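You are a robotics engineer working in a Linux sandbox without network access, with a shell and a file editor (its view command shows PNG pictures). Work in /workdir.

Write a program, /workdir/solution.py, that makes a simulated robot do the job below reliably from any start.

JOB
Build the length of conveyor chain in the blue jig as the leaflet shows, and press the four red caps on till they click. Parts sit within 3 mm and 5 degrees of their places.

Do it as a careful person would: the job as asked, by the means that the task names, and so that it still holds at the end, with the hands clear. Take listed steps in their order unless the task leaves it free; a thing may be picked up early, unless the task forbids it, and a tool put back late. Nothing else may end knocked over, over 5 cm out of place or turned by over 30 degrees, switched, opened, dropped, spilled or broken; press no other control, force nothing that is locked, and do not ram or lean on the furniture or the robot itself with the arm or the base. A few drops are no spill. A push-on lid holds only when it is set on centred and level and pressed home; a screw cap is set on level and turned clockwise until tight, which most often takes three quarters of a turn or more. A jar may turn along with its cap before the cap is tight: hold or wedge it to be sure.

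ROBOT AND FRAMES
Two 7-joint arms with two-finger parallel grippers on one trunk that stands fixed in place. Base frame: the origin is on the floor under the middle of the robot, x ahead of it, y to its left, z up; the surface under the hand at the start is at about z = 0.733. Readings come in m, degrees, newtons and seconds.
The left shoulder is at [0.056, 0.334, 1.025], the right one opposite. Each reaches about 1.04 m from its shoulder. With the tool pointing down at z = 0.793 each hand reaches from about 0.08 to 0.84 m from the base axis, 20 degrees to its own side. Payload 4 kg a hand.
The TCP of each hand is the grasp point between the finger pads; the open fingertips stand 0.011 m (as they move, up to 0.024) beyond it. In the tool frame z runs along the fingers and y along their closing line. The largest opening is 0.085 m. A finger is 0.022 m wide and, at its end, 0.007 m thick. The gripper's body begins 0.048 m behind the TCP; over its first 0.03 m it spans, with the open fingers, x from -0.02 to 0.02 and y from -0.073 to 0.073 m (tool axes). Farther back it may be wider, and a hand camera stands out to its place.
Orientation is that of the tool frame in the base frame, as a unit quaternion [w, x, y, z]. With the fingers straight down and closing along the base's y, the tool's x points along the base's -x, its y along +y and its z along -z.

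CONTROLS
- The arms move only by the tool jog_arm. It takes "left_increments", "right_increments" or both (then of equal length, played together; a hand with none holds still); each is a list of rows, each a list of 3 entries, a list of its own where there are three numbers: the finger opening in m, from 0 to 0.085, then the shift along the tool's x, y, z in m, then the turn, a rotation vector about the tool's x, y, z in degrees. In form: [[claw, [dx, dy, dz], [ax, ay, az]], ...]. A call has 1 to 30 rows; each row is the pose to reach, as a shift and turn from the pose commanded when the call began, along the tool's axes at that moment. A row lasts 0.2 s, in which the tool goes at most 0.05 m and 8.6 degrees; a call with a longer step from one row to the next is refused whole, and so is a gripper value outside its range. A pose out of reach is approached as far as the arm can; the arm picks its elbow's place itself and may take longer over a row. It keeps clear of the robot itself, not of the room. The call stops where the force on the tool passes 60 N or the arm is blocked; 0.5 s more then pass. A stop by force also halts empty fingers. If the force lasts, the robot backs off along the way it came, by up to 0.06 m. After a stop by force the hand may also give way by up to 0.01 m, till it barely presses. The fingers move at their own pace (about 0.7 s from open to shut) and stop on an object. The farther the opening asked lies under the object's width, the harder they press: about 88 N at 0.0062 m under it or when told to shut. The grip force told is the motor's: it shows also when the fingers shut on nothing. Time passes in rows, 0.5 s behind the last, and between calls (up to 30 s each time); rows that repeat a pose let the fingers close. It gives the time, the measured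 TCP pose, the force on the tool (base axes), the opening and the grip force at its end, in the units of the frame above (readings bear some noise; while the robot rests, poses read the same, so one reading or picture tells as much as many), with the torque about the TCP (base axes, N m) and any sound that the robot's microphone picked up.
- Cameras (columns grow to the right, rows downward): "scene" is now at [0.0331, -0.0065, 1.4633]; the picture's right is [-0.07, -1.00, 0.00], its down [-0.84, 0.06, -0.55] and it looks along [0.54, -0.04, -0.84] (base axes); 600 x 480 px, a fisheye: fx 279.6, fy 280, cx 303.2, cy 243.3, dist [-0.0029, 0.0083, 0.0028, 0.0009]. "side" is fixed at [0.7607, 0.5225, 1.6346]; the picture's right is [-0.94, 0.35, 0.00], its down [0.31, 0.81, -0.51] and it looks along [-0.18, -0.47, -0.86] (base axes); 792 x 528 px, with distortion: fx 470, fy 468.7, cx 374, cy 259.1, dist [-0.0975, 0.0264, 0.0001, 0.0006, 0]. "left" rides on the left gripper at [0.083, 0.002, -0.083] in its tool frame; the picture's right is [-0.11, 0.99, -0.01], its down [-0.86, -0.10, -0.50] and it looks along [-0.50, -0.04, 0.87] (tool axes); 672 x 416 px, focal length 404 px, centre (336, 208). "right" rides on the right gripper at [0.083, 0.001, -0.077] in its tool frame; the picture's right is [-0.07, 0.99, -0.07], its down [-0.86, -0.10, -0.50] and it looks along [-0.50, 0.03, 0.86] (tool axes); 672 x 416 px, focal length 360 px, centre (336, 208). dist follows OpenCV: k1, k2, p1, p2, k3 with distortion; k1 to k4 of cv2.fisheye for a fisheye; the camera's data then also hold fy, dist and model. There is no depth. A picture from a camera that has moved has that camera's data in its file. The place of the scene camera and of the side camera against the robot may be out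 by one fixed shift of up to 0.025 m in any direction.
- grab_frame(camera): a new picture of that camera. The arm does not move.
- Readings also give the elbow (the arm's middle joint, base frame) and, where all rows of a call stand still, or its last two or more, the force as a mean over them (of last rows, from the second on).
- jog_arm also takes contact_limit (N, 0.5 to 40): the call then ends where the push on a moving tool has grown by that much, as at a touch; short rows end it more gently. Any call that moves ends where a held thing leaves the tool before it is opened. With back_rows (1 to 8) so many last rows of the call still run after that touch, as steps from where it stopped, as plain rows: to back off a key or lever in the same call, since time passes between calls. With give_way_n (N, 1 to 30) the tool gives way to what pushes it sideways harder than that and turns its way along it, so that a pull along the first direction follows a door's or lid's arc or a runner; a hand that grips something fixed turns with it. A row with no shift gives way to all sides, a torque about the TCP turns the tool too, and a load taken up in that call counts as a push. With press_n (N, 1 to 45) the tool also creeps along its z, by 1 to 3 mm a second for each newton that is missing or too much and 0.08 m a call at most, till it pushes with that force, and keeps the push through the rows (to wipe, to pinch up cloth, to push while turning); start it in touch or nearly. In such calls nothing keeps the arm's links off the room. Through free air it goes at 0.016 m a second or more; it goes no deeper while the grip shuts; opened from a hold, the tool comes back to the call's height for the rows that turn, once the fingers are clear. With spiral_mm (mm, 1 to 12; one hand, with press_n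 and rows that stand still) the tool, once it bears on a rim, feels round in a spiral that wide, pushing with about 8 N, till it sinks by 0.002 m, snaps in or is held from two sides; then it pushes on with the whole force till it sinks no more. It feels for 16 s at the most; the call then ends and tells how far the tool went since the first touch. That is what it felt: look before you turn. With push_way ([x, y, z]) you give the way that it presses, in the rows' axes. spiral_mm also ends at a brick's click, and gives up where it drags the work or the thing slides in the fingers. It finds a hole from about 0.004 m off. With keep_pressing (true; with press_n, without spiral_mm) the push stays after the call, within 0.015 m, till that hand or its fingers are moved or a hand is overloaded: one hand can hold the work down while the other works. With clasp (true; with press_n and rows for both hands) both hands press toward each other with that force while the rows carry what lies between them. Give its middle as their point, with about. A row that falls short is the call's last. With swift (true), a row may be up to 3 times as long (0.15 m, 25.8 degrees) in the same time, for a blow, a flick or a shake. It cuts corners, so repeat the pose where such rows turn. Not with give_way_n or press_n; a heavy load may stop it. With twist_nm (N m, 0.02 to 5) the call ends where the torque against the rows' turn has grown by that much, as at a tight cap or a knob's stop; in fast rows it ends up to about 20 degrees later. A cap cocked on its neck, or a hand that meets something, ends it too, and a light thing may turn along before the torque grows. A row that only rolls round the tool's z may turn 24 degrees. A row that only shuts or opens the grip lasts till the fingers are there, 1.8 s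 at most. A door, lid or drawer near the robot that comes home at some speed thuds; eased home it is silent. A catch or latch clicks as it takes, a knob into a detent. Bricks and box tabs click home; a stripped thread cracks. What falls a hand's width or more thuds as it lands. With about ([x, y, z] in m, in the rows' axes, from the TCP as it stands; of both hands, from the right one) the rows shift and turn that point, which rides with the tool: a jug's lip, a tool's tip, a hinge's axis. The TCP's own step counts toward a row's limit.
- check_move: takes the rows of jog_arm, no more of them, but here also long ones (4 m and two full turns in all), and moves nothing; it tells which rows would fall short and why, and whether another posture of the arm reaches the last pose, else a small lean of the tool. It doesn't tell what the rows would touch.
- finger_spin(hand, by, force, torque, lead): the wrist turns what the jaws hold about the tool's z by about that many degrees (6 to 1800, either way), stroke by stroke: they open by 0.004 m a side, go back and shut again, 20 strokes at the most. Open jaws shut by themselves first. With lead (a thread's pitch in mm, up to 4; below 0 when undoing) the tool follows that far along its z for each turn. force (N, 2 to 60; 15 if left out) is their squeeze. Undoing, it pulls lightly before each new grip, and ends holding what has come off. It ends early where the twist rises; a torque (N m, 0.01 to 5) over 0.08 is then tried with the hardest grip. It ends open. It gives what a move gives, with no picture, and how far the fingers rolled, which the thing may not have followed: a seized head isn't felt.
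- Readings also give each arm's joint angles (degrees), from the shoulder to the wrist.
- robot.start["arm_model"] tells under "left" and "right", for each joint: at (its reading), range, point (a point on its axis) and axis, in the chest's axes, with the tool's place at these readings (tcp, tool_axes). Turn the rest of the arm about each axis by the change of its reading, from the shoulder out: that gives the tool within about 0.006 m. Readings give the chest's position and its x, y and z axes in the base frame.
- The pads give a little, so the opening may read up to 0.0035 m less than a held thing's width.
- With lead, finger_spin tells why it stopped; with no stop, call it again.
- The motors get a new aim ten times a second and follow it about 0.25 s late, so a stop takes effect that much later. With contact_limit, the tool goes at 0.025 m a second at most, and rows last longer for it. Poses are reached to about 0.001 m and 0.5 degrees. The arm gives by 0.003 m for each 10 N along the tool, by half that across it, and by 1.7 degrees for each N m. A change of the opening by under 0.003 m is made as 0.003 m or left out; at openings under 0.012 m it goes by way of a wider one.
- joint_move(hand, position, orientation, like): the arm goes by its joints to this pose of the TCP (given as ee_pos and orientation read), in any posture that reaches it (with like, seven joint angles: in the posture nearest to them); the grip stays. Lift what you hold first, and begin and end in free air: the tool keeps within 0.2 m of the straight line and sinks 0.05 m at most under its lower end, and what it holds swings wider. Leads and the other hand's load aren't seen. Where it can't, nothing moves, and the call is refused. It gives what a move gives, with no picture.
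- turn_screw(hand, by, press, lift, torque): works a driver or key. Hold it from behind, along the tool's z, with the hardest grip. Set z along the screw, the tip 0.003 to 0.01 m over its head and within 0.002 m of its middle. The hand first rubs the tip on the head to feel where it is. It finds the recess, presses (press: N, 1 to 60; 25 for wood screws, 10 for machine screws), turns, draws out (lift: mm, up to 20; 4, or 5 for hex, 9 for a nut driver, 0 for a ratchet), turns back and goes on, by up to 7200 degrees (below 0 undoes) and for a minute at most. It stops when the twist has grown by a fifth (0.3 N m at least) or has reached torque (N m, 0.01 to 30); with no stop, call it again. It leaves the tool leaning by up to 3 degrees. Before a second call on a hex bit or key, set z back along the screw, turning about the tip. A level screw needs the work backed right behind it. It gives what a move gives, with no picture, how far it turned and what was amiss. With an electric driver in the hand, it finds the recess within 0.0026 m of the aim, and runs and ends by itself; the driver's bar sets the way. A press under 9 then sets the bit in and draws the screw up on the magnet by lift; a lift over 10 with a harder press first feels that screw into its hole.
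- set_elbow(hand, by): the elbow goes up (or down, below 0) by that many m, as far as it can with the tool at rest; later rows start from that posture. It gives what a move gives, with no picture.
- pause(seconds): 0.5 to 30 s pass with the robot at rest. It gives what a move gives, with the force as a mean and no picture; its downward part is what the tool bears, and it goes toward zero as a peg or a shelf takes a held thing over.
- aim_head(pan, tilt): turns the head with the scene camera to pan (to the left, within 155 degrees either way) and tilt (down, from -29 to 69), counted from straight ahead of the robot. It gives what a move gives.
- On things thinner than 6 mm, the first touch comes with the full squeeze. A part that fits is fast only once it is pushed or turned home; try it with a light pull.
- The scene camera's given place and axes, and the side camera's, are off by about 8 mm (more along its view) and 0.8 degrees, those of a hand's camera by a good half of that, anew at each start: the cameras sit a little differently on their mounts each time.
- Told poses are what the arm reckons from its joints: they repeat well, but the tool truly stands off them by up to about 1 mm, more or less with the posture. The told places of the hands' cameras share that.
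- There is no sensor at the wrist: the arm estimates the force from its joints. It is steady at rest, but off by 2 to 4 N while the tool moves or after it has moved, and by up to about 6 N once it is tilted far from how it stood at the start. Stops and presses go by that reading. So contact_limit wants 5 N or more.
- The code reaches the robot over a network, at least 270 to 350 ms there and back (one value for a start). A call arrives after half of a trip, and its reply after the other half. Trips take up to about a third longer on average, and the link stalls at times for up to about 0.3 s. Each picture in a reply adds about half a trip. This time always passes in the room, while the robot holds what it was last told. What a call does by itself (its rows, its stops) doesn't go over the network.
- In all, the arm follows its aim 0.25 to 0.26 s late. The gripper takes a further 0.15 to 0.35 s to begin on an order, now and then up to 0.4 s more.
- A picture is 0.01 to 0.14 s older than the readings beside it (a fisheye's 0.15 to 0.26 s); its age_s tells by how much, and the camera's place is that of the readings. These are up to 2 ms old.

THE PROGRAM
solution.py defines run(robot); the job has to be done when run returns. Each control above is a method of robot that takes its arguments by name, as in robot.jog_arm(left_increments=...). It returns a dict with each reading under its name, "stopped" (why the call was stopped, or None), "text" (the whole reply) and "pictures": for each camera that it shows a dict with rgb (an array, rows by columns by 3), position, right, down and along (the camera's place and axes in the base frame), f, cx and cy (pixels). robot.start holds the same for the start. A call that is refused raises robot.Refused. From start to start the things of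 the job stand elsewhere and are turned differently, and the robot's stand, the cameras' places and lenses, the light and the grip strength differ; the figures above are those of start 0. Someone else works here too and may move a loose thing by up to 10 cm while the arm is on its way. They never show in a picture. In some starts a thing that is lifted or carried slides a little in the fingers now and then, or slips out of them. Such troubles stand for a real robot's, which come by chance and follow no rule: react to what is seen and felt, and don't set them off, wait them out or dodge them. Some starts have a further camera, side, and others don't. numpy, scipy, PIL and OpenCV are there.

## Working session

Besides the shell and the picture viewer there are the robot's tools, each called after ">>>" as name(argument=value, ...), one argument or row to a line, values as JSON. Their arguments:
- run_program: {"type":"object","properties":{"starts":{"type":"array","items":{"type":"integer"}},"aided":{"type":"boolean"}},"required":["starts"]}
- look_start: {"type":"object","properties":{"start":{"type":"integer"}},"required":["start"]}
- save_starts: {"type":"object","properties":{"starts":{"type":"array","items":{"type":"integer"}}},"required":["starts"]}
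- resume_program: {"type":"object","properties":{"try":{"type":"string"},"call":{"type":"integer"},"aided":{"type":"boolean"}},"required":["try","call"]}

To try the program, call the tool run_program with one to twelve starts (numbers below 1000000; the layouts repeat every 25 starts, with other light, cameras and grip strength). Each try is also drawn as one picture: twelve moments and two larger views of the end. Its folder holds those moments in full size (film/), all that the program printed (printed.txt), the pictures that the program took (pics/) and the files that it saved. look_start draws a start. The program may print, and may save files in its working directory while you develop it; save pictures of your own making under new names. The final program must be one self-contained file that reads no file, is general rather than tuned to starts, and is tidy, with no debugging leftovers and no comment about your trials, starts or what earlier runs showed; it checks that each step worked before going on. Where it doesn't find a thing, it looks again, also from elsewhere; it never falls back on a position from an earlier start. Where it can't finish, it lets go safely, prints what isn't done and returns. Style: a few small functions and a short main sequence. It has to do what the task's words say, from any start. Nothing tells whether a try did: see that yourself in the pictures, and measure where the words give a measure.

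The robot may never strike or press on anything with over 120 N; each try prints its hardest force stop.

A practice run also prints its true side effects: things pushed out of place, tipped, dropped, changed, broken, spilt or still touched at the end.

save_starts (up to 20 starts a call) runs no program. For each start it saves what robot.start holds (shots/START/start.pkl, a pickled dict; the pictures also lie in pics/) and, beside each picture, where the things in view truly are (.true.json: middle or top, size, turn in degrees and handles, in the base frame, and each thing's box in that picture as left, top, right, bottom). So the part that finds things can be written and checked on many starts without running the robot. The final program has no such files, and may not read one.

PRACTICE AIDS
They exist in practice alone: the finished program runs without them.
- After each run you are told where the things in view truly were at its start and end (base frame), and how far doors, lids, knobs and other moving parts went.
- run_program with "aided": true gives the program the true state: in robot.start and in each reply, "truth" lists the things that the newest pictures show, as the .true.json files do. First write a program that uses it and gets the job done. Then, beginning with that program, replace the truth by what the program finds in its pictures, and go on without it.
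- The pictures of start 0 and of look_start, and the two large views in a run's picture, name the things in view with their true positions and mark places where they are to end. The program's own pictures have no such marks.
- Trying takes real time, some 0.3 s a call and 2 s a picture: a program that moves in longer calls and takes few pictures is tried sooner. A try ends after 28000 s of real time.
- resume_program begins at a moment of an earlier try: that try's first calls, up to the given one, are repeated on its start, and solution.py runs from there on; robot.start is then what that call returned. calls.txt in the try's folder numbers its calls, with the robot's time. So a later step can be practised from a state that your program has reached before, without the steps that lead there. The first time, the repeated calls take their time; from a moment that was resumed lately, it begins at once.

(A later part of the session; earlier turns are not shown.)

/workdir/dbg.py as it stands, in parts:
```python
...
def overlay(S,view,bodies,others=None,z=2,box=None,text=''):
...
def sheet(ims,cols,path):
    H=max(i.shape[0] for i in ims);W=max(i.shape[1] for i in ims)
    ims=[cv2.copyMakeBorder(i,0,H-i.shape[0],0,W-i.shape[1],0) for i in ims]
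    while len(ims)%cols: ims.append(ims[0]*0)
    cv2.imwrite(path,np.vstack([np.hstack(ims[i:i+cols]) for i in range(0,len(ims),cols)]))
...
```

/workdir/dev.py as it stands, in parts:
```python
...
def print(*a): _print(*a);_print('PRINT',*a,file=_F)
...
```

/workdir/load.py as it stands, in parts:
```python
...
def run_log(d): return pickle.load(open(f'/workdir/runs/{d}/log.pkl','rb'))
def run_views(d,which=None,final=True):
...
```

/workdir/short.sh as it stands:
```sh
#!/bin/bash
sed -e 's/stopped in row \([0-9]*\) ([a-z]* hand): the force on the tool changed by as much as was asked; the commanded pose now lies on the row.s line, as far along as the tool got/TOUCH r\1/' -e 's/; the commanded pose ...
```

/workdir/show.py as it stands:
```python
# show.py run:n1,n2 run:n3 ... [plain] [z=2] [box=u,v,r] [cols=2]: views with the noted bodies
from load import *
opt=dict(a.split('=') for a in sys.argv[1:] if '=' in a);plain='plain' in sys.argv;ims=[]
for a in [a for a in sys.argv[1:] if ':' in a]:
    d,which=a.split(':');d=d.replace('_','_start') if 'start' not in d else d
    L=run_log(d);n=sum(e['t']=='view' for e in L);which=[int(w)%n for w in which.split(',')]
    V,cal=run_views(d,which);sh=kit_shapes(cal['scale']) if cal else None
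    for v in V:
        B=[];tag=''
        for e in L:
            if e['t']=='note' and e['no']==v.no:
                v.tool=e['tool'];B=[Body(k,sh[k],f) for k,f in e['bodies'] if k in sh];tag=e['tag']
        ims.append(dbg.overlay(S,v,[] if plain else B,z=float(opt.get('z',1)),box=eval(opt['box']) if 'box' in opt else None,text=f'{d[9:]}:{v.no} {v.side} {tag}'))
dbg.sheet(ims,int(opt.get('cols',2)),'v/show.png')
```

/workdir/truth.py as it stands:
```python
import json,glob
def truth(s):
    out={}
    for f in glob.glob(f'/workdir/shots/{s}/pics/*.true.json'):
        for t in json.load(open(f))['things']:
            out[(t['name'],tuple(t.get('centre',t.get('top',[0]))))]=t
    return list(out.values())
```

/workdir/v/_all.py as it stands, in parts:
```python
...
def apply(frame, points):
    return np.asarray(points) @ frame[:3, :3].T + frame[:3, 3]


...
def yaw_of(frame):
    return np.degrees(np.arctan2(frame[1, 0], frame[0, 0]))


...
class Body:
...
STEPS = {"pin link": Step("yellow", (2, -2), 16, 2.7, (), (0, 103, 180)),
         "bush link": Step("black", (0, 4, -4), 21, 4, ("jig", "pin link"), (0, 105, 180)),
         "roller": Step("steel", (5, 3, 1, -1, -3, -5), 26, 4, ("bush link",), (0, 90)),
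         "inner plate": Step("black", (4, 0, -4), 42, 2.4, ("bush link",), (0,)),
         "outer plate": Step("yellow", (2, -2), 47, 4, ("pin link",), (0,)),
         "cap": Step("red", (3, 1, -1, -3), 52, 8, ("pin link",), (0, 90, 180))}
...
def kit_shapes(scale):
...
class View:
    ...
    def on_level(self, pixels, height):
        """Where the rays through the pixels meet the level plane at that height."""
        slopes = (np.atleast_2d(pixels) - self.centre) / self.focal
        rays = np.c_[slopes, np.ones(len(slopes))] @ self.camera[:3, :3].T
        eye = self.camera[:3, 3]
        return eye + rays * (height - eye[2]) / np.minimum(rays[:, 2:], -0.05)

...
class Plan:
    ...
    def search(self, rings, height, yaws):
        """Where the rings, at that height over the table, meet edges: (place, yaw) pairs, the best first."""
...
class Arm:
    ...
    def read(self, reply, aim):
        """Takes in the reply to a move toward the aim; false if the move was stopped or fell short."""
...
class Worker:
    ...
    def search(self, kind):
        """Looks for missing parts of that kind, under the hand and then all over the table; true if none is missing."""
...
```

View /workdir/v/show.png

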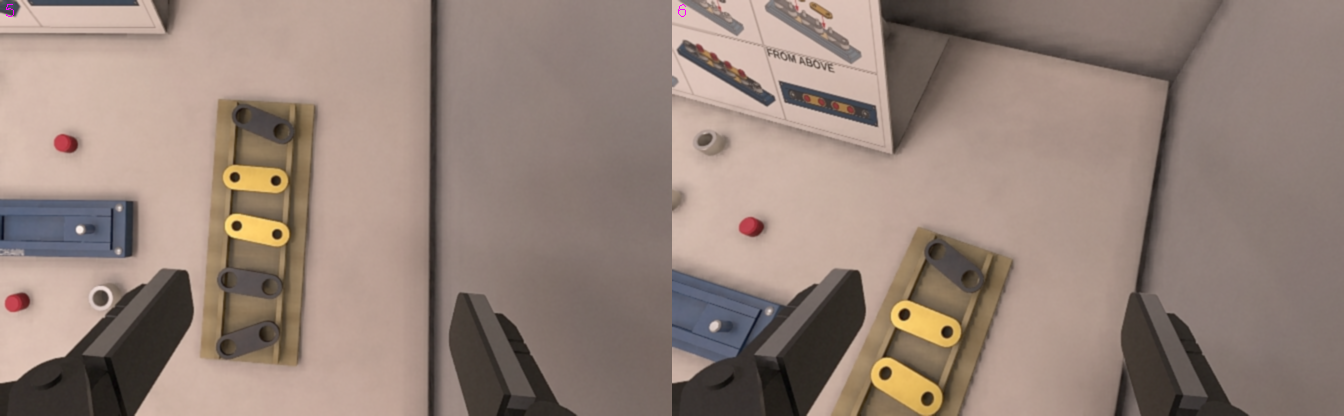

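```bash
cd /workdir && cat > t14.py <<'E'
from load import *
# right table edge relative to the jig, from the survey views
for d in sorted(glob.glob('runs/01[3-9]_*')):
    d=d[5:];V,c=run_views(d,[5])
    if not c: continue
    v=V[0];J=c['jig'];P=apply(inv(J),v.on_level(v.places[v.strengths>.8],J[2,3]))[:,:2];P=P[(P[:,0]<-.42)&(P[:,0]>-.8)&(abs(P[:,1])<.3)]
    best=max(((abs(P[:,0]-np.tan(np.radians(a))*P[:,1]-x)<.0012).sum(),x,a) for a in np.arange(-12,12,.5) for x in np.arange(-.75,-.45,.001))
    T=truth(int(d.split('start')[1]));m=min(apply(inv(J),t['centre'])[0] for t in T)
    print(d,J[:2,3].round(3),round(yaw_of(J),1),'edge',np.round(best,3),'part',round(m,3))
E
python3 t14.py | tail -12; python3 - <<'E'
import pickle,numpy as np,glob
R=[]
for s in range(25):
    d=pickle.load(open(f'/workdir/shots/{s}/start.pkl','rb'));R.append([*d['right_ee_pos'],*d['right_elbow'],*d['left_ee_pos']])
print(np.min(R,0),np.max(R,0),R[14],sep='\n')
E
```

```text
013_start1 [ 0.624 -0.08 ] 88.8 edge [403.     -0.524   0.   ] part -0.32
013_start11 [ 0.571 -0.004] 87.9 edge [308.     -0.523   0.   ] part -0.334
013_start12 [ 0.61  -0.062] 80.9 edge [368.     -0.523   0.   ] part -0.336
013_start13 [ 0.573 -0.055] 83.8 edge [325.     -0.524   0.   ] part -0.433
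013_start2 [ 0.606 -0.052] 93.5 edge [342.     -0.522   0.   ] part -0.259
013_start21 [0.631 0.062] 100.2 edge [389.     -0.523   0.   ] part -0.323
013_start3 [ 0.584 -0.041] 96.6 edge [302.     -0.523   0.   ] part -0.318
013_start5 [ 0.606 -0.101] 84.6 edge [373.     -0.522   0.   ] part -0.301
013_start6 [ 0.619 -0.044] 83.0 edge [297.     -0.522   0.   ] part -0.386
013_start7 [0.664 0.033] 102.4 edge [255.     -0.521   0.   ] part -0.317
013_start9 [ 0.597 -0.097] 82.1 edge [390.     -0.523   0.   ] part -0.331
[ 0.4161 -0.3739  0.9781  0.1711 -0.4708  1.3571  0.3745  0.0316  0.9741]
[ 0.5233 -0.0741  1.0904  0.2882 -0.1751  1.4281  0.5653  0.446   1.0886]
[0.5233, -0.1457, 1.013, 0.2823, -0.338, 1.3819, 0.4805, 0.2541, 1.0128]
```

```bash
cd /workdir; grep -B7 -A3 -m2 "PRINT.*missed the outer" runs/013_start7/notes.txt | ./short.sh 200; grep -l "3, 3, 4" runs/013*/notes.txt; python3 - <<'E'
from load import *
A=[]
for d in sorted(glob.glob('runs/013_*')):
    L=run_log(d[5:]);s=[e for e in L if e['t']=='state']
    if not s: continue
    J=[e for e in L if e['t']=='cal'][0]['jig'];A+=[(inv(J)@f)[:2,3] for k,f in s[0]['loose']]
    P=[f[:3,3].round(3).tolist() for k,f in s[0]['loose'] if k=='outer plate']
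    if len(P)>2: print(d,P)
    ex=[(e['k']['kind'],[(k,) for k in STEPS if sum(a==k for a,_ in e['loose']+e['built'])!=len(STEPS[k].seats)]) for e in s];print(d[9:],[(i,x[1]) for i,x in enumerate(ex) if x[1]][:3],sum(bool(x[1]) for x in ex))
print(np.quantile(A,[0,.02,.98,1],axis=0).round(2))
E
```

```text
===== kind=outer plate number=-2
  362 joi r 948.1 [.8309,-.2475,.8561] H-75 L40 R-14 g85.3 F [1.5,-2.1,.0]
close v61 sup 0.85 276 cost=4.52 tilt=[0]
  365 jog r 952.1 [.8304,-.2475,.8558] H-75 L40 R-14 g39.3 F [2.5,-2.0,-.3]
  366 jog r 955.8 [.8273,-.2485,.7902] H-75 L40 R-14 g39.3 F [1.1,-2.2,1.3] cl=10
  367 jog r 959.6 [.8302,-.2476,.7732] H-75 L40 R-14 g39.3 F [1.7,-1.9,.4] cl=6
  368 jog r 961.0 [.8306,-.2476,.7741] H-75 L40 R-14 g32.8 F [1.6,-2.1,.6]
PRINT Trying again: the fingers missed the outer plate.
  369 jog r 962.4 [.8306,-.2475,.7741] H-75 L40 R-14 g42.1 F [1.6,-1.9,.2]
  370 jog r 965.0 [.8303,-.2471,.8589] H-75 L40 R-14 g41.6 F [2.3,-2.2,-1.1]
  371 jog r 966.7 [.8301,-.2469,.8579] H-75 L40 R-14 g85.3 F [2.0,-2.4,-.9]
--
search v62 sup 0.95 233 lost=None lacks=False
  375 joi r 980.5 [.8293,-.2471,.8562] H-73 L40 R-14 g85.3 F [1.6,-1.1,1.0]
close v63 sup 0.86 276 cost=4.4 tilt=[0]
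  378 jog r 985.4 [.8302,-.2482,.8562] H-73 L40 R-14 g39.3 F [1.7,-1.3,.0]
  379 jog r 989.1 [.827,-.249,.7905] H-73 L40 R-14 g39.3 F [2.0,-3.0,-.3] cl=10
  380 jog r 992.9 [.83,-.2481,.7734] H-73 L40 R-14 g39.3 F [1.1,-2.3,.0] cl=6
  381 jog r 994.4 [.8301,-.2481,.7738] H-74 L40 R-14 g32.8 F [.9,-1.5,.3]
PRINT Trying again: the fingers missed the outer plate.
  382 jog r 996.0 [.8301,-.2481,.7739] H-73 L40 R-14 g42.1 F [1.2,-1.6,.1]
  383 jog r 998.6 [.8296,-.2479,.8582] H-73 L40 R-14 g42.1 F [.8,-2.2,-1.7]
  384 jog r 1000.8 [.8296,-.2479,.8578] H-73 L40 R-14 g85.3 F [.8,-2.1,-1.6]
runs/013_start12/notes.txt
runs/013_start5/notes.txt
start1 [] 0
start11 [(6, [('outer plate',)]), (7, [('outer plate',)]), (8, [('outer plate',)])] 8
runs/013_start12 [[0.724, -0.354, 0.75], [0.778, -0.339, 0.75], [0.743, -0.324, 0.75]]
start12 [(0, [('outer plate',)]), (1, [('outer plate',)]), (2, [('outer plate',)])] 12
start13 [] 0
start2 [(1, [('pin link',)])] 1
start21 [] 0
start3 [] 0
runs/013_start5 [[0.714, -0.415, 0.738], [0.484, -0.365, 0.738], [0.501, -0.347, 0.738]]
start5 [(0, [('outer plate',)]), (1, [('outer plate',)])] 2
start6 [(4, [('roller',)]), (5, [('roller',)]), (6, [('roller',)])] 3
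start7 [] 0
start9 [(5, [('roller',)])] 1
[[-0.47 -0.33]
 [-0.33 -0.24]
 [ 0.37  0.22]
 [ 0.39  0.25]]
```

```bash
cd /workdir && cat > t15.py <<'E'
# t15.py run:view:state ... : view with the loose list of that state
from load import *
ims=[]
for a in sys.argv[1:]:
    d,n,k,*box=a.split(':');d=d.replace('_','_start');(v,),c=run_views(d,[int(n)]);sh=kit_shapes(c['scale']);s=[e for e in run_log(d) if e['t']=='state'][int(k)]
    ims.append(dbg.overlay(S,v,[Body(k,sh[k],f) for k,f in s['loose']],z=1,text=a))
dbg.sheet(ims,2,'v/show.png')
E
python3 t15.py 013_7:61:15 013_12:5:0; grep -c . /dev/null; grep -A3 "cl=6\|contact_limit=6" runs/013_start7/notes.txt | sed -n '/ 41[0-9] \| 42[0-9] /p' | ./short.sh 150 | head -5; python3 - <<'E'
from load import *
for d,k,kind in(('013_start11',6,'outer plate'),('013_start6',4,'roller'),('013_start9',5,'roller')):
    s=[e for e in run_log(d) if e['t']=='state'];print(d,[f[:3,3].round(3).tolist() for a,f in s[k]['loose'] if a==kind])
E
```

```text
0
  419 jog r 1091.2 [.8311,-.2527,.7742] H-76 L20 R-11 g39.5 F [2.1,-.6,1.2] cl=6
  420 jog r 1093.3 [.8315,-.2526,.7752] H-76 L20 R-11 g31.7 F [1.6,-.6,1.1]
  421 jog r 1095.6 [.8314,-.253,.8576] H-76 L20 R-11 g31.7 F [2.0,-1.1,-1.4]
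  422 joi r 1098.3 [.6112,.0043,.8552] H-73 L20 R-11 g31.7 F [.4,-1.3,-1.0]
  426 jog r 1109.6 [.6707,-.0173,.8075] H-74 L20 R-11 g31.7 F [1.2,-1.8,1.9] cl=6
013_start11 [[0.657, -0.327, 0.747], [0.533, -0.307, 0.747], [0.563, -0.288, 0.747]]
013_start6 [[0.497, -0.076, 0.722], [0.727, -0.023, 0.722], [0.446, -0.13, 0.722], [0.882, 0.249, 0.722], [0.755, -0.209, 0.722]]
013_start9 [[0.776, 0.037, 0.73], [0.749, 0.235, 0.73], [0.684, 0.048, 0.73], [0.672, -0.076, 0.73], [0.715, -0.118, 0.73]]
```

View /workdir/v/show.png

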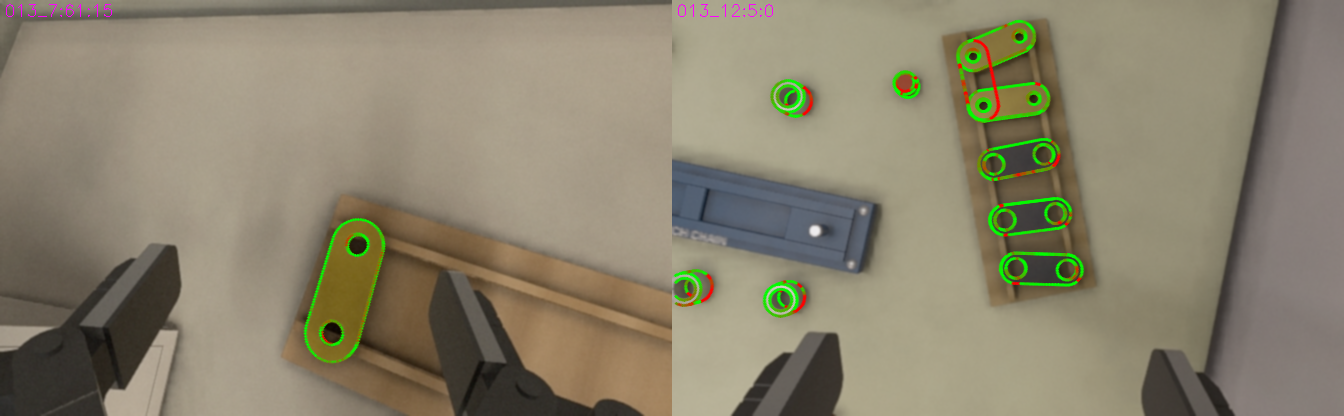

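```bash
cd /workdir && cat > stats.py <<'E'
import glob,re,sys,numpy as np
from collections import defaultdict
G=defaultdict(list);H=[];SP=[];CK=defaultdict(list);SL=[]
W={'pin link':62.7,'bush link':69.5,'roller':31.7,'inner plate':29.7,'outer plate':29.7,'cap':22.7}
import pickle
for f in sorted(glob.glob(f'runs/{sys.argv[1]}_*/notes.txt')):
    L=open(f).read().split('\n');kind=None;st=f.split('start')[1].split('/')[0]
    c=[e for e in pickle.load(open(f[:-9]+'log.pkl','rb')) if e['t']=='cal']
    for i,l in enumerate(L):
        if l.startswith('====='): kind=l[11:].split(' number')[0]
        if l.startswith('held'):
            g=float(re.search(r' g([\d.]+)',L[i-1]).group(1));d,t=[np.array(eval(x)) for x in re.findall(r'\[.*?\]',l)];s=float(l.split()[-2])
            G[kind].append((g-W[kind]*c[0]['scale'],s))
            if np.linalg.norm(d)>2 or np.linalg.norm(t)>3: H.append((st,kind,*re.search(r'H\S+ L\S+ R\S+',L[i-1]).group(0).split(),l[7:]))
        if 'spiral_mm' in l: SP.append((st,kind,L[i-1][9:],L[i+1][9:],round(float(l.split()[3])-float(L[i-2].split()[3]))))
        if l.startswith('check'): CK[kind].append((float(l.split()[-3]),eval(re.findall(r'\[.*?\]',l)[0])[2],L[i+1][:5]!='=====' and i<len(L)-8))
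        if 'slipped' in l and l.startswith('PRINT'):
            j=max(k for k in range(i) if L[k].startswith('close'));SL.append((st,kind,i-j,*L[i-1].split()[1:2],*L[i-1].split()[4:11],'left the tool' in L[i-1]))
        if 'leant' in l or 'blocked' in l or 'REFUSED' in l or 'out of reach' in l: print(st,l[:200])
for k in G: print(k,len(G[k]),'gap',np.quantile(np.array(G[k])[:,0],[0,.5,1]).round(1),'held',np.quantile(np.array(G[k])[:,1],[0,.5]).round(2),'check',np.quantile(np.array(CK[k])[:,0],[0,.5]).round(2),'z',np.quantile(np.array(CK[k])[:,1],[0,1]),'again',sum(x[2] for x in CK[k]))
for n,X in(('held',H),('spiral',SP),('slip',SL)):
    print(n,len(X))
    if n in sys.argv:
        for x in X: print(' ',' '.join(map(str,x)).replace(', ',','))
E
python3 stats.py 013 held spiral slip
```

```text
14   25 joi r 69.8 [0.5551, -0.3187, 1.0099] H17 L27 R-19 g85.1 F [1.0, 0.1, -0.8] the right forearm leant on something, up to 22 N stops so far: 1 stopped (right hand): the arm was blocked; the commande
14   26 joi r 73.9 [0.3598, -0.33, 1.0206] H0 L0 R-0 g85.1 F [0.5, -0.4, 0.1] the right forearm leant on something, up to 5 N stops so far: 1
7   467 jog r 1204.7 [0.6633, 0.0591, 0.8166] H13 L21 R-0 g22.9 F [-1.6, -1.9, 2.1] press_n=42 stops so far: 1 stopped in row 13 (right hand): the arm was blocked (hand on something outside); the comman
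pin link 22 gap [-49.5   0.    0.3] held [0.63 0.78] check [0.71 0.8 ] z [0. 0.] again 0
bush link 33 gap [-52.6   0.2   0.6] held [0.49 0.68] check [0.53 0.68] z [0. 0.] again 0
roller 61 gap [-1.1 -0.   0.5] held [0.52 0.72] check [0.67 0.81] z [0.  5.8] again 0
inner plate 31 gap [0.  0.3 1.8] held [0.74 0.84] check [0.48 0.65] z [0. 0.] again 0
outer plate 20 gap [0.  0.3 1.5] held [0.73 0.82] check [0.76 0.85] z [0. 0.] again 0
cap 40 gap [-0.5 -0.1  0.4] held [0.55 0.7 ] check [0.59 0.82] z [0. 6.] again 5
held 8
  12 inner plate H-98 L20 R-0 [0.7,0.1,-4.4] [1.2,-1.5,-0.0] v58 sup 0.87 171
  2 bush link H3 L20 R0 [0.2,0.1,-2.5] [-1.9,-0.3,-2.1] v28 sup 0.71 374
  2 bush link H4 L20 R0 [0.1,-0.1,-0.6] [-3.1,0.1,4.2] v36 sup 0.7 345
  2 cap H-12 L20 R0 [0.3,0.1,-2.6] [-1.3,-0.5,-0.0] v75 sup 0.81 98
  2 cap H3 L30 R0 [0.3,-0.2,-2.7] [0.2,-1.8,-0.0] v78 sup 0.9 105
  21 outer plate H100 L30 R-0 [-0.3,0.0,-3.4] [0.1,1.3,-0.3] v61 sup 0.79 114
  6 outer plate H83 L20 R-0 [-0.3,-0.2,-4.1] [-2.3,5.9,0.1] v59 sup 0.75 195
  7 inner plate H-78 L40 R-0 [-0.0,-0.0,-3.9] [0.3,1.2,0.3] v50 sup 0.85 160
spiral 2
  7 bush link [0.81,0.63,18.8] [1.71,0.83,2.0] 7
  7 inner plate [0.29,-0.46,3.44] [-0.11,0.74,3.24] 17
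slip 14
  12 roller 6 jog [0.7375,0.2501,0.8199] H-15 L10 R-0 g24.0 True
  12 inner plate 7 joi [0.6112,-0.2181,0.8551] H-95 L20 R-0 g19.2 True
  13 bush link 7 joi [0.4644,-0.0056,0.8583] H1 L9 R-0 g62.6 True
  13 roller 6 jog [0.4177,0.1091,0.8539] H0 L10 R0 g25.9 True
  21 roller 6 jog [0.7114,-0.0459,0.8003] H0 L20 R-0 g24.4 True
  21 roller 6 jog [0.7121,-0.0487,0.8055] H0 L20 R-0 g25.9 True
  5 pin link 7 joi [0.5873,0.1914,0.8496] H57 L24 R1 g50.2 True
  5 bush link 6 jog [0.7491,-0.2869,0.7987] H60 L20 R-0 g57.1 True
  6 roller 6 jog [0.4458,-0.1305,0.8083] H0 L10 R0 g23.5 True
  6 outer plate 6 jog [0.6037,-0.3773,0.8316] H35 L20 R0 g20.4 True
  7 pin link 6 jog [0.5804,0.3637,0.8712] H83 L30 R0 g53.3 True
  9 bush link 6 jog [0.8798,0.1697,0.8366] H-31 L30 R0 g66.4 True
  9 outer plate 6 jog [0.4535,-0.4106,0.8486] H-83 L10 R-0 g24.4 True
  9 cap 6 jog [0.6403,-0.222,0.827] H-0 L10 R-0 g17.2 True
```

```bash
cd /workdir && sed -n '/ 464 /,/ 482 /p' runs/013_start7/notes.txt | ./short.sh 330; echo; sed -n '/^held.* v50 /,/^check/p' runs/013_start7/notes.txt | ./short.sh 200; grep -c "heard: snap" runs/013_*/notes.txt | cut -d/ -f2- | tr '\n' ' '; grep -c "press_n=45" runs/013_*/notes.txt | grep -v ":0"
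```

```text
held d [-.0,-.0,-3.9] [.3,1.2,.3] v50 sup 0.85 160
seat jig [.0,1.7,-.0] [.02,.01,-.07] v50 sup 0.59 703
  294 jog l 754.7 [.6384,.1419,.8353] H-78 L39 R-1 g30.4 F [.1,.2,-.1] cl=15
  295 jog l 761.0 [.6387,.142,.8056] H-78 L39 R-1 g30.4 F [1.5,-1.4,3.2] cl=6
short mm=[.44,.32,-.28]
  296 jog l 762.4 [.6378,.1415,.8037] H-78 L39 R-0 g39.5 F [1.6,-.4,-.1]
  297 jog l 764.4 [.6378,.1418,.8582] H-78 L39 R-0 g39.5 F [-1.2,-.2,-.7]
  298 jog l 766.1 [.6377,.1418,.8578] H-78 L39 R-0 g85.3 F [-1.2,-.3,-.6]
  299 joi l 773.5 [.6138,.1201,.8815] H-0 L10 R0 g85.3 F [.9,-3.4,1.2]
check d [-.4,.6,.0] [.0,.0,.9] v51 sup 0.66 309 colour=True
013_start1/notes.txt:4 013_start11/notes.txt:4 013_start12/notes.txt:4 013_start13/notes.txt:4 013_start14/notes.txt:0 013_start2/notes.txt:4 013_start21/notes.txt:4 013_start3/notes.txt:0 013_start5/notes.txt:4 013_start6/notes.txt:4 013_start7/notes.txt:4 013_start9/notes.txt:4 runs/013_start11/notes.txt:2
runs/013_start5/notes.txt:2
runs/013_start7/notes.txt:1
```

```bash
cd /workdir && sed -n '/kind=pin link number=2/,/kind=bush link number=0/p' runs/013_start2/notes.txt | grep -v "^  .* jo[gi] " | ./short.sh 120 | head -60 | cut -c1-90 | awk 'NR<14||NR>36'; sed -n '/cap slipped/,/=====/p' runs/013_start9/notes.txt | grep -v "^  .* jo[gi] " | ./short.sh 100
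```

```text
===== kind=pin link number=2
close v14 sup 0.84 390 cost=0.71 tilt=[0]
held d [.1,-.0,.0] [.0,-.1,.2] v15 sup 0.73 339
seat jig [-.8,.3,.1] [.01,-.01,.05] v15 sup 0.82 1193
short mm=[.1,.23,-.01]
check d [-.1,-.2,.0] [.0,.0,-.0] v16 sup 0.84 388 colour=True
===== kind=pin link number=-2
PRINT Trying again: no pin link lies where it can be gripped.
search v17 lost=None lacks=True
search v17 lost=pin link lacks=True
search v18 lost=None lacks=True
search v18 lost=pin link lacks=True
search v19 lost=None lacks=True
PRINT Trying again: the cap slipped out of the fingers.
search v73 sup None 0 lost=None lacks=True
search v73 sup None 0 lost=cap lacks=False
close v74 sup 0.6 84 cost=1.27 tilt=[0]
held d [-.4,-.3,.0] [-.0,.0,.0] v75 sup 0.61 71
seat jig [.0,-.3,-.0] [.01,-.01,.0] v75 sup 0.6 464
short mm=[.42,.38,1.7]
check d [.4,-.0,.0] [.0,.0,.0] v76 sup 0.76 122 colour=True
===== kind=cap number=-3
```

```bash
cd /workdir && for s in 7 11 5; do echo "-- $s"; grep -B12 -A1 "press_n=45" runs/013_start$s/notes.txt | grep "short\|press_n\|check\|cl=6\|limit=6" | ./short.sh 230 | sed 's/stops so far: 1//'; done; grep -h "press_n=42" runs/013_start{1,2}/notes.txt | ./short.sh 200 | head -3; sed -n '/kind=pin link number=-2/,/kind=bush link number=0/p' runs/013_start2/notes.txt | grep  "^search.*False\|close\|PRINT" | ./short.sh 120
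```

```text
-- 7
short mm=[.18,-.26,6.93]
  467 jog r 1204.7 [.6633,.0591,.8166] H13 L21 R-0 g22.9 F [-1.6,-1.9,2.1] press_n=42  stopped in row 13 (right hand): the arm was blocked (hand on something outside)
check d [-.7,-2.3,6.0] [.2,-.0,.0] v77 sup 0.59 121 colour=True
  477 jog r 1226.5 [.658,.0594,.8375] H-3 L25 R-0 g0.0 F [.7,-1.2,-.2] cl=6  TOUCH r29
  478 jog r 1229.9 [.6609,.0612,.8312] H-3 L26 R-1 g0.0 F [-11.5,-12.9,43.9] press_n=45 heard: snap 
-- 11
  372 jog r 969.3 [.5726,.0724,.8164] H-2 L10 R-0 g22.4 F [.0,.7,.8] cl=6 TOUCH r18
short mm=[.37,-.02,1.78]
  373 jog r 972.7 [.5743,.0726,.8073] H-3 L10 R0 g22.0 F [-11.7,-9.5,41.8] press_n=42
check d [-.1,-.2,.0] [.0,.0,-.0] v64 sup 0.61 123 colour=True
  383 jog r 993.7 [.5733,.0723,.8218] H-2 L0 R0 g0.0 F [.6,1.2,1.1] cl=6
  384 jog r 997.1 [.5775,.0753,.8202] H-2 L1 R-1 g0.0 F [-6.7,-6.3,44.0] press_n=45 heard: snap
  442 jog r 1125.4 [.5671,-.0793,.8166] H-2 L10 R-0 g22.4 F [-.3,.1,1.1] cl=6 TOUCH r17
short mm=[.23,-.02,2.1]
  443 jog r 1128.8 [.5682,-.0796,.8072] H-2 L10 R-1 g22.0 F [-10.1,-7.0,42.7] press_n=42
check d [.1,-.7,.0] [.0,.0,-.0] v73 sup 0.63 123 colour=True
  453 jog r 1150.4 [.5688,-.0791,.8217] H-2 L-0 R-0 g0.0 F [.0,.6,2.8] cl=6
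  454 jog r 1153.9 [.571,-.078,.8203] H-2 L0 R-0 g0.0 F [-9.3,-5.6,45.4] press_n=45 heard: snap
-- 5
  457 jog r 1166.8 [.6012,-.1246,.8065] H-5 L20 R-0 g21.5 F [-.6,-1.4,6.1] cl=6
short mm=[.42,-.14,1.76]
  458 jog r 1170.3 [.6034,-.124,.7986] H-6 L21 R-0 g21.1 F [-9.2,-6.3,41.6] press_n=42
check d [.7,-.7,.0] [.0,.0,-.0] v75 sup 0.84 121 colour=True
  468 jog r 1193.1 [.6039,-.1241,.8113] H-5 L0 R-0 g0.0 F [-.9,.3,4.8] cl=6
  469 jog r 1196.5 [.604,-.124,.8099] H-5 L0 R-0 g0.0 F [-14.9,-6.0,46.3] press_n=45 heard: snap
  485 jog r 1231.2 [.5993,-.1724,.8046] H-6 L-0 R0 g21.5 F [-1.9,-.4,5.3] cl=6
short mm=[.3,.53,1.39]
  486 jog r 1234.6 [.6018,-.173,.7964] H-5 L0 R-0 g21.1 F [-11.4,-4.4,42.6] press_n=42
check d [.3,-.8,.0] [.0,.0,.0] v78 sup 0.86 121 colour=True
  496 jog r 1255.9 [.5997,-.1729,.8117] H-5 L0 R0 g0.0 F [-1.2,.1,4.1] cl=6
  497 jog r 1259.3 [.5997,-.1732,.8099] H-5 L0 R-0 g0.0 F [-15.0,-4.7,44.5] press_n=45 heard: snap
  384 jog r 996.8 [.6285,.0006,.8045] H-1 L10 R0 g23.5 F [-11.1,-9.3,41.4] press_n=42 heard: snap
  405 jog r 1042.2 [.6214,-.0516,.8047] H-16 L31 R-1 g23.2 F [-11.7,-9.3,41.6] press_n=42 heard: snap
  426 jog r 1089.4 [.6255,-.105,.8042] H13 L11 R0 g23.2 F [-10.7,-7.4,41.4] press_n=42 heard: snap
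PRINT Trying again: no pin link lies where it can be gripped.
search v22 sup 0.49 223 lost=pin link lacks=False
close v23 cost=16.03 tilt=[]
PRINT Trying again: the pin link is no longer where it was.
close v24 sup 0.78 391 cost=0.55 tilt=[0]
```

```bash
cd /workdir; python3 t15.py 013_2:14:0 && cp v/show.png v/a.png && python3 show.py 013_2:22 cols=1 && python3 - <<'E'
import cv2,numpy as np
a=cv2.imread('v/a.png')[:,:672];b=cv2.imread('v/show.png')[:,:672];cv2.imwrite('v/show.png',np.hstack([a,b]))
E
```

```text
(no output)
```

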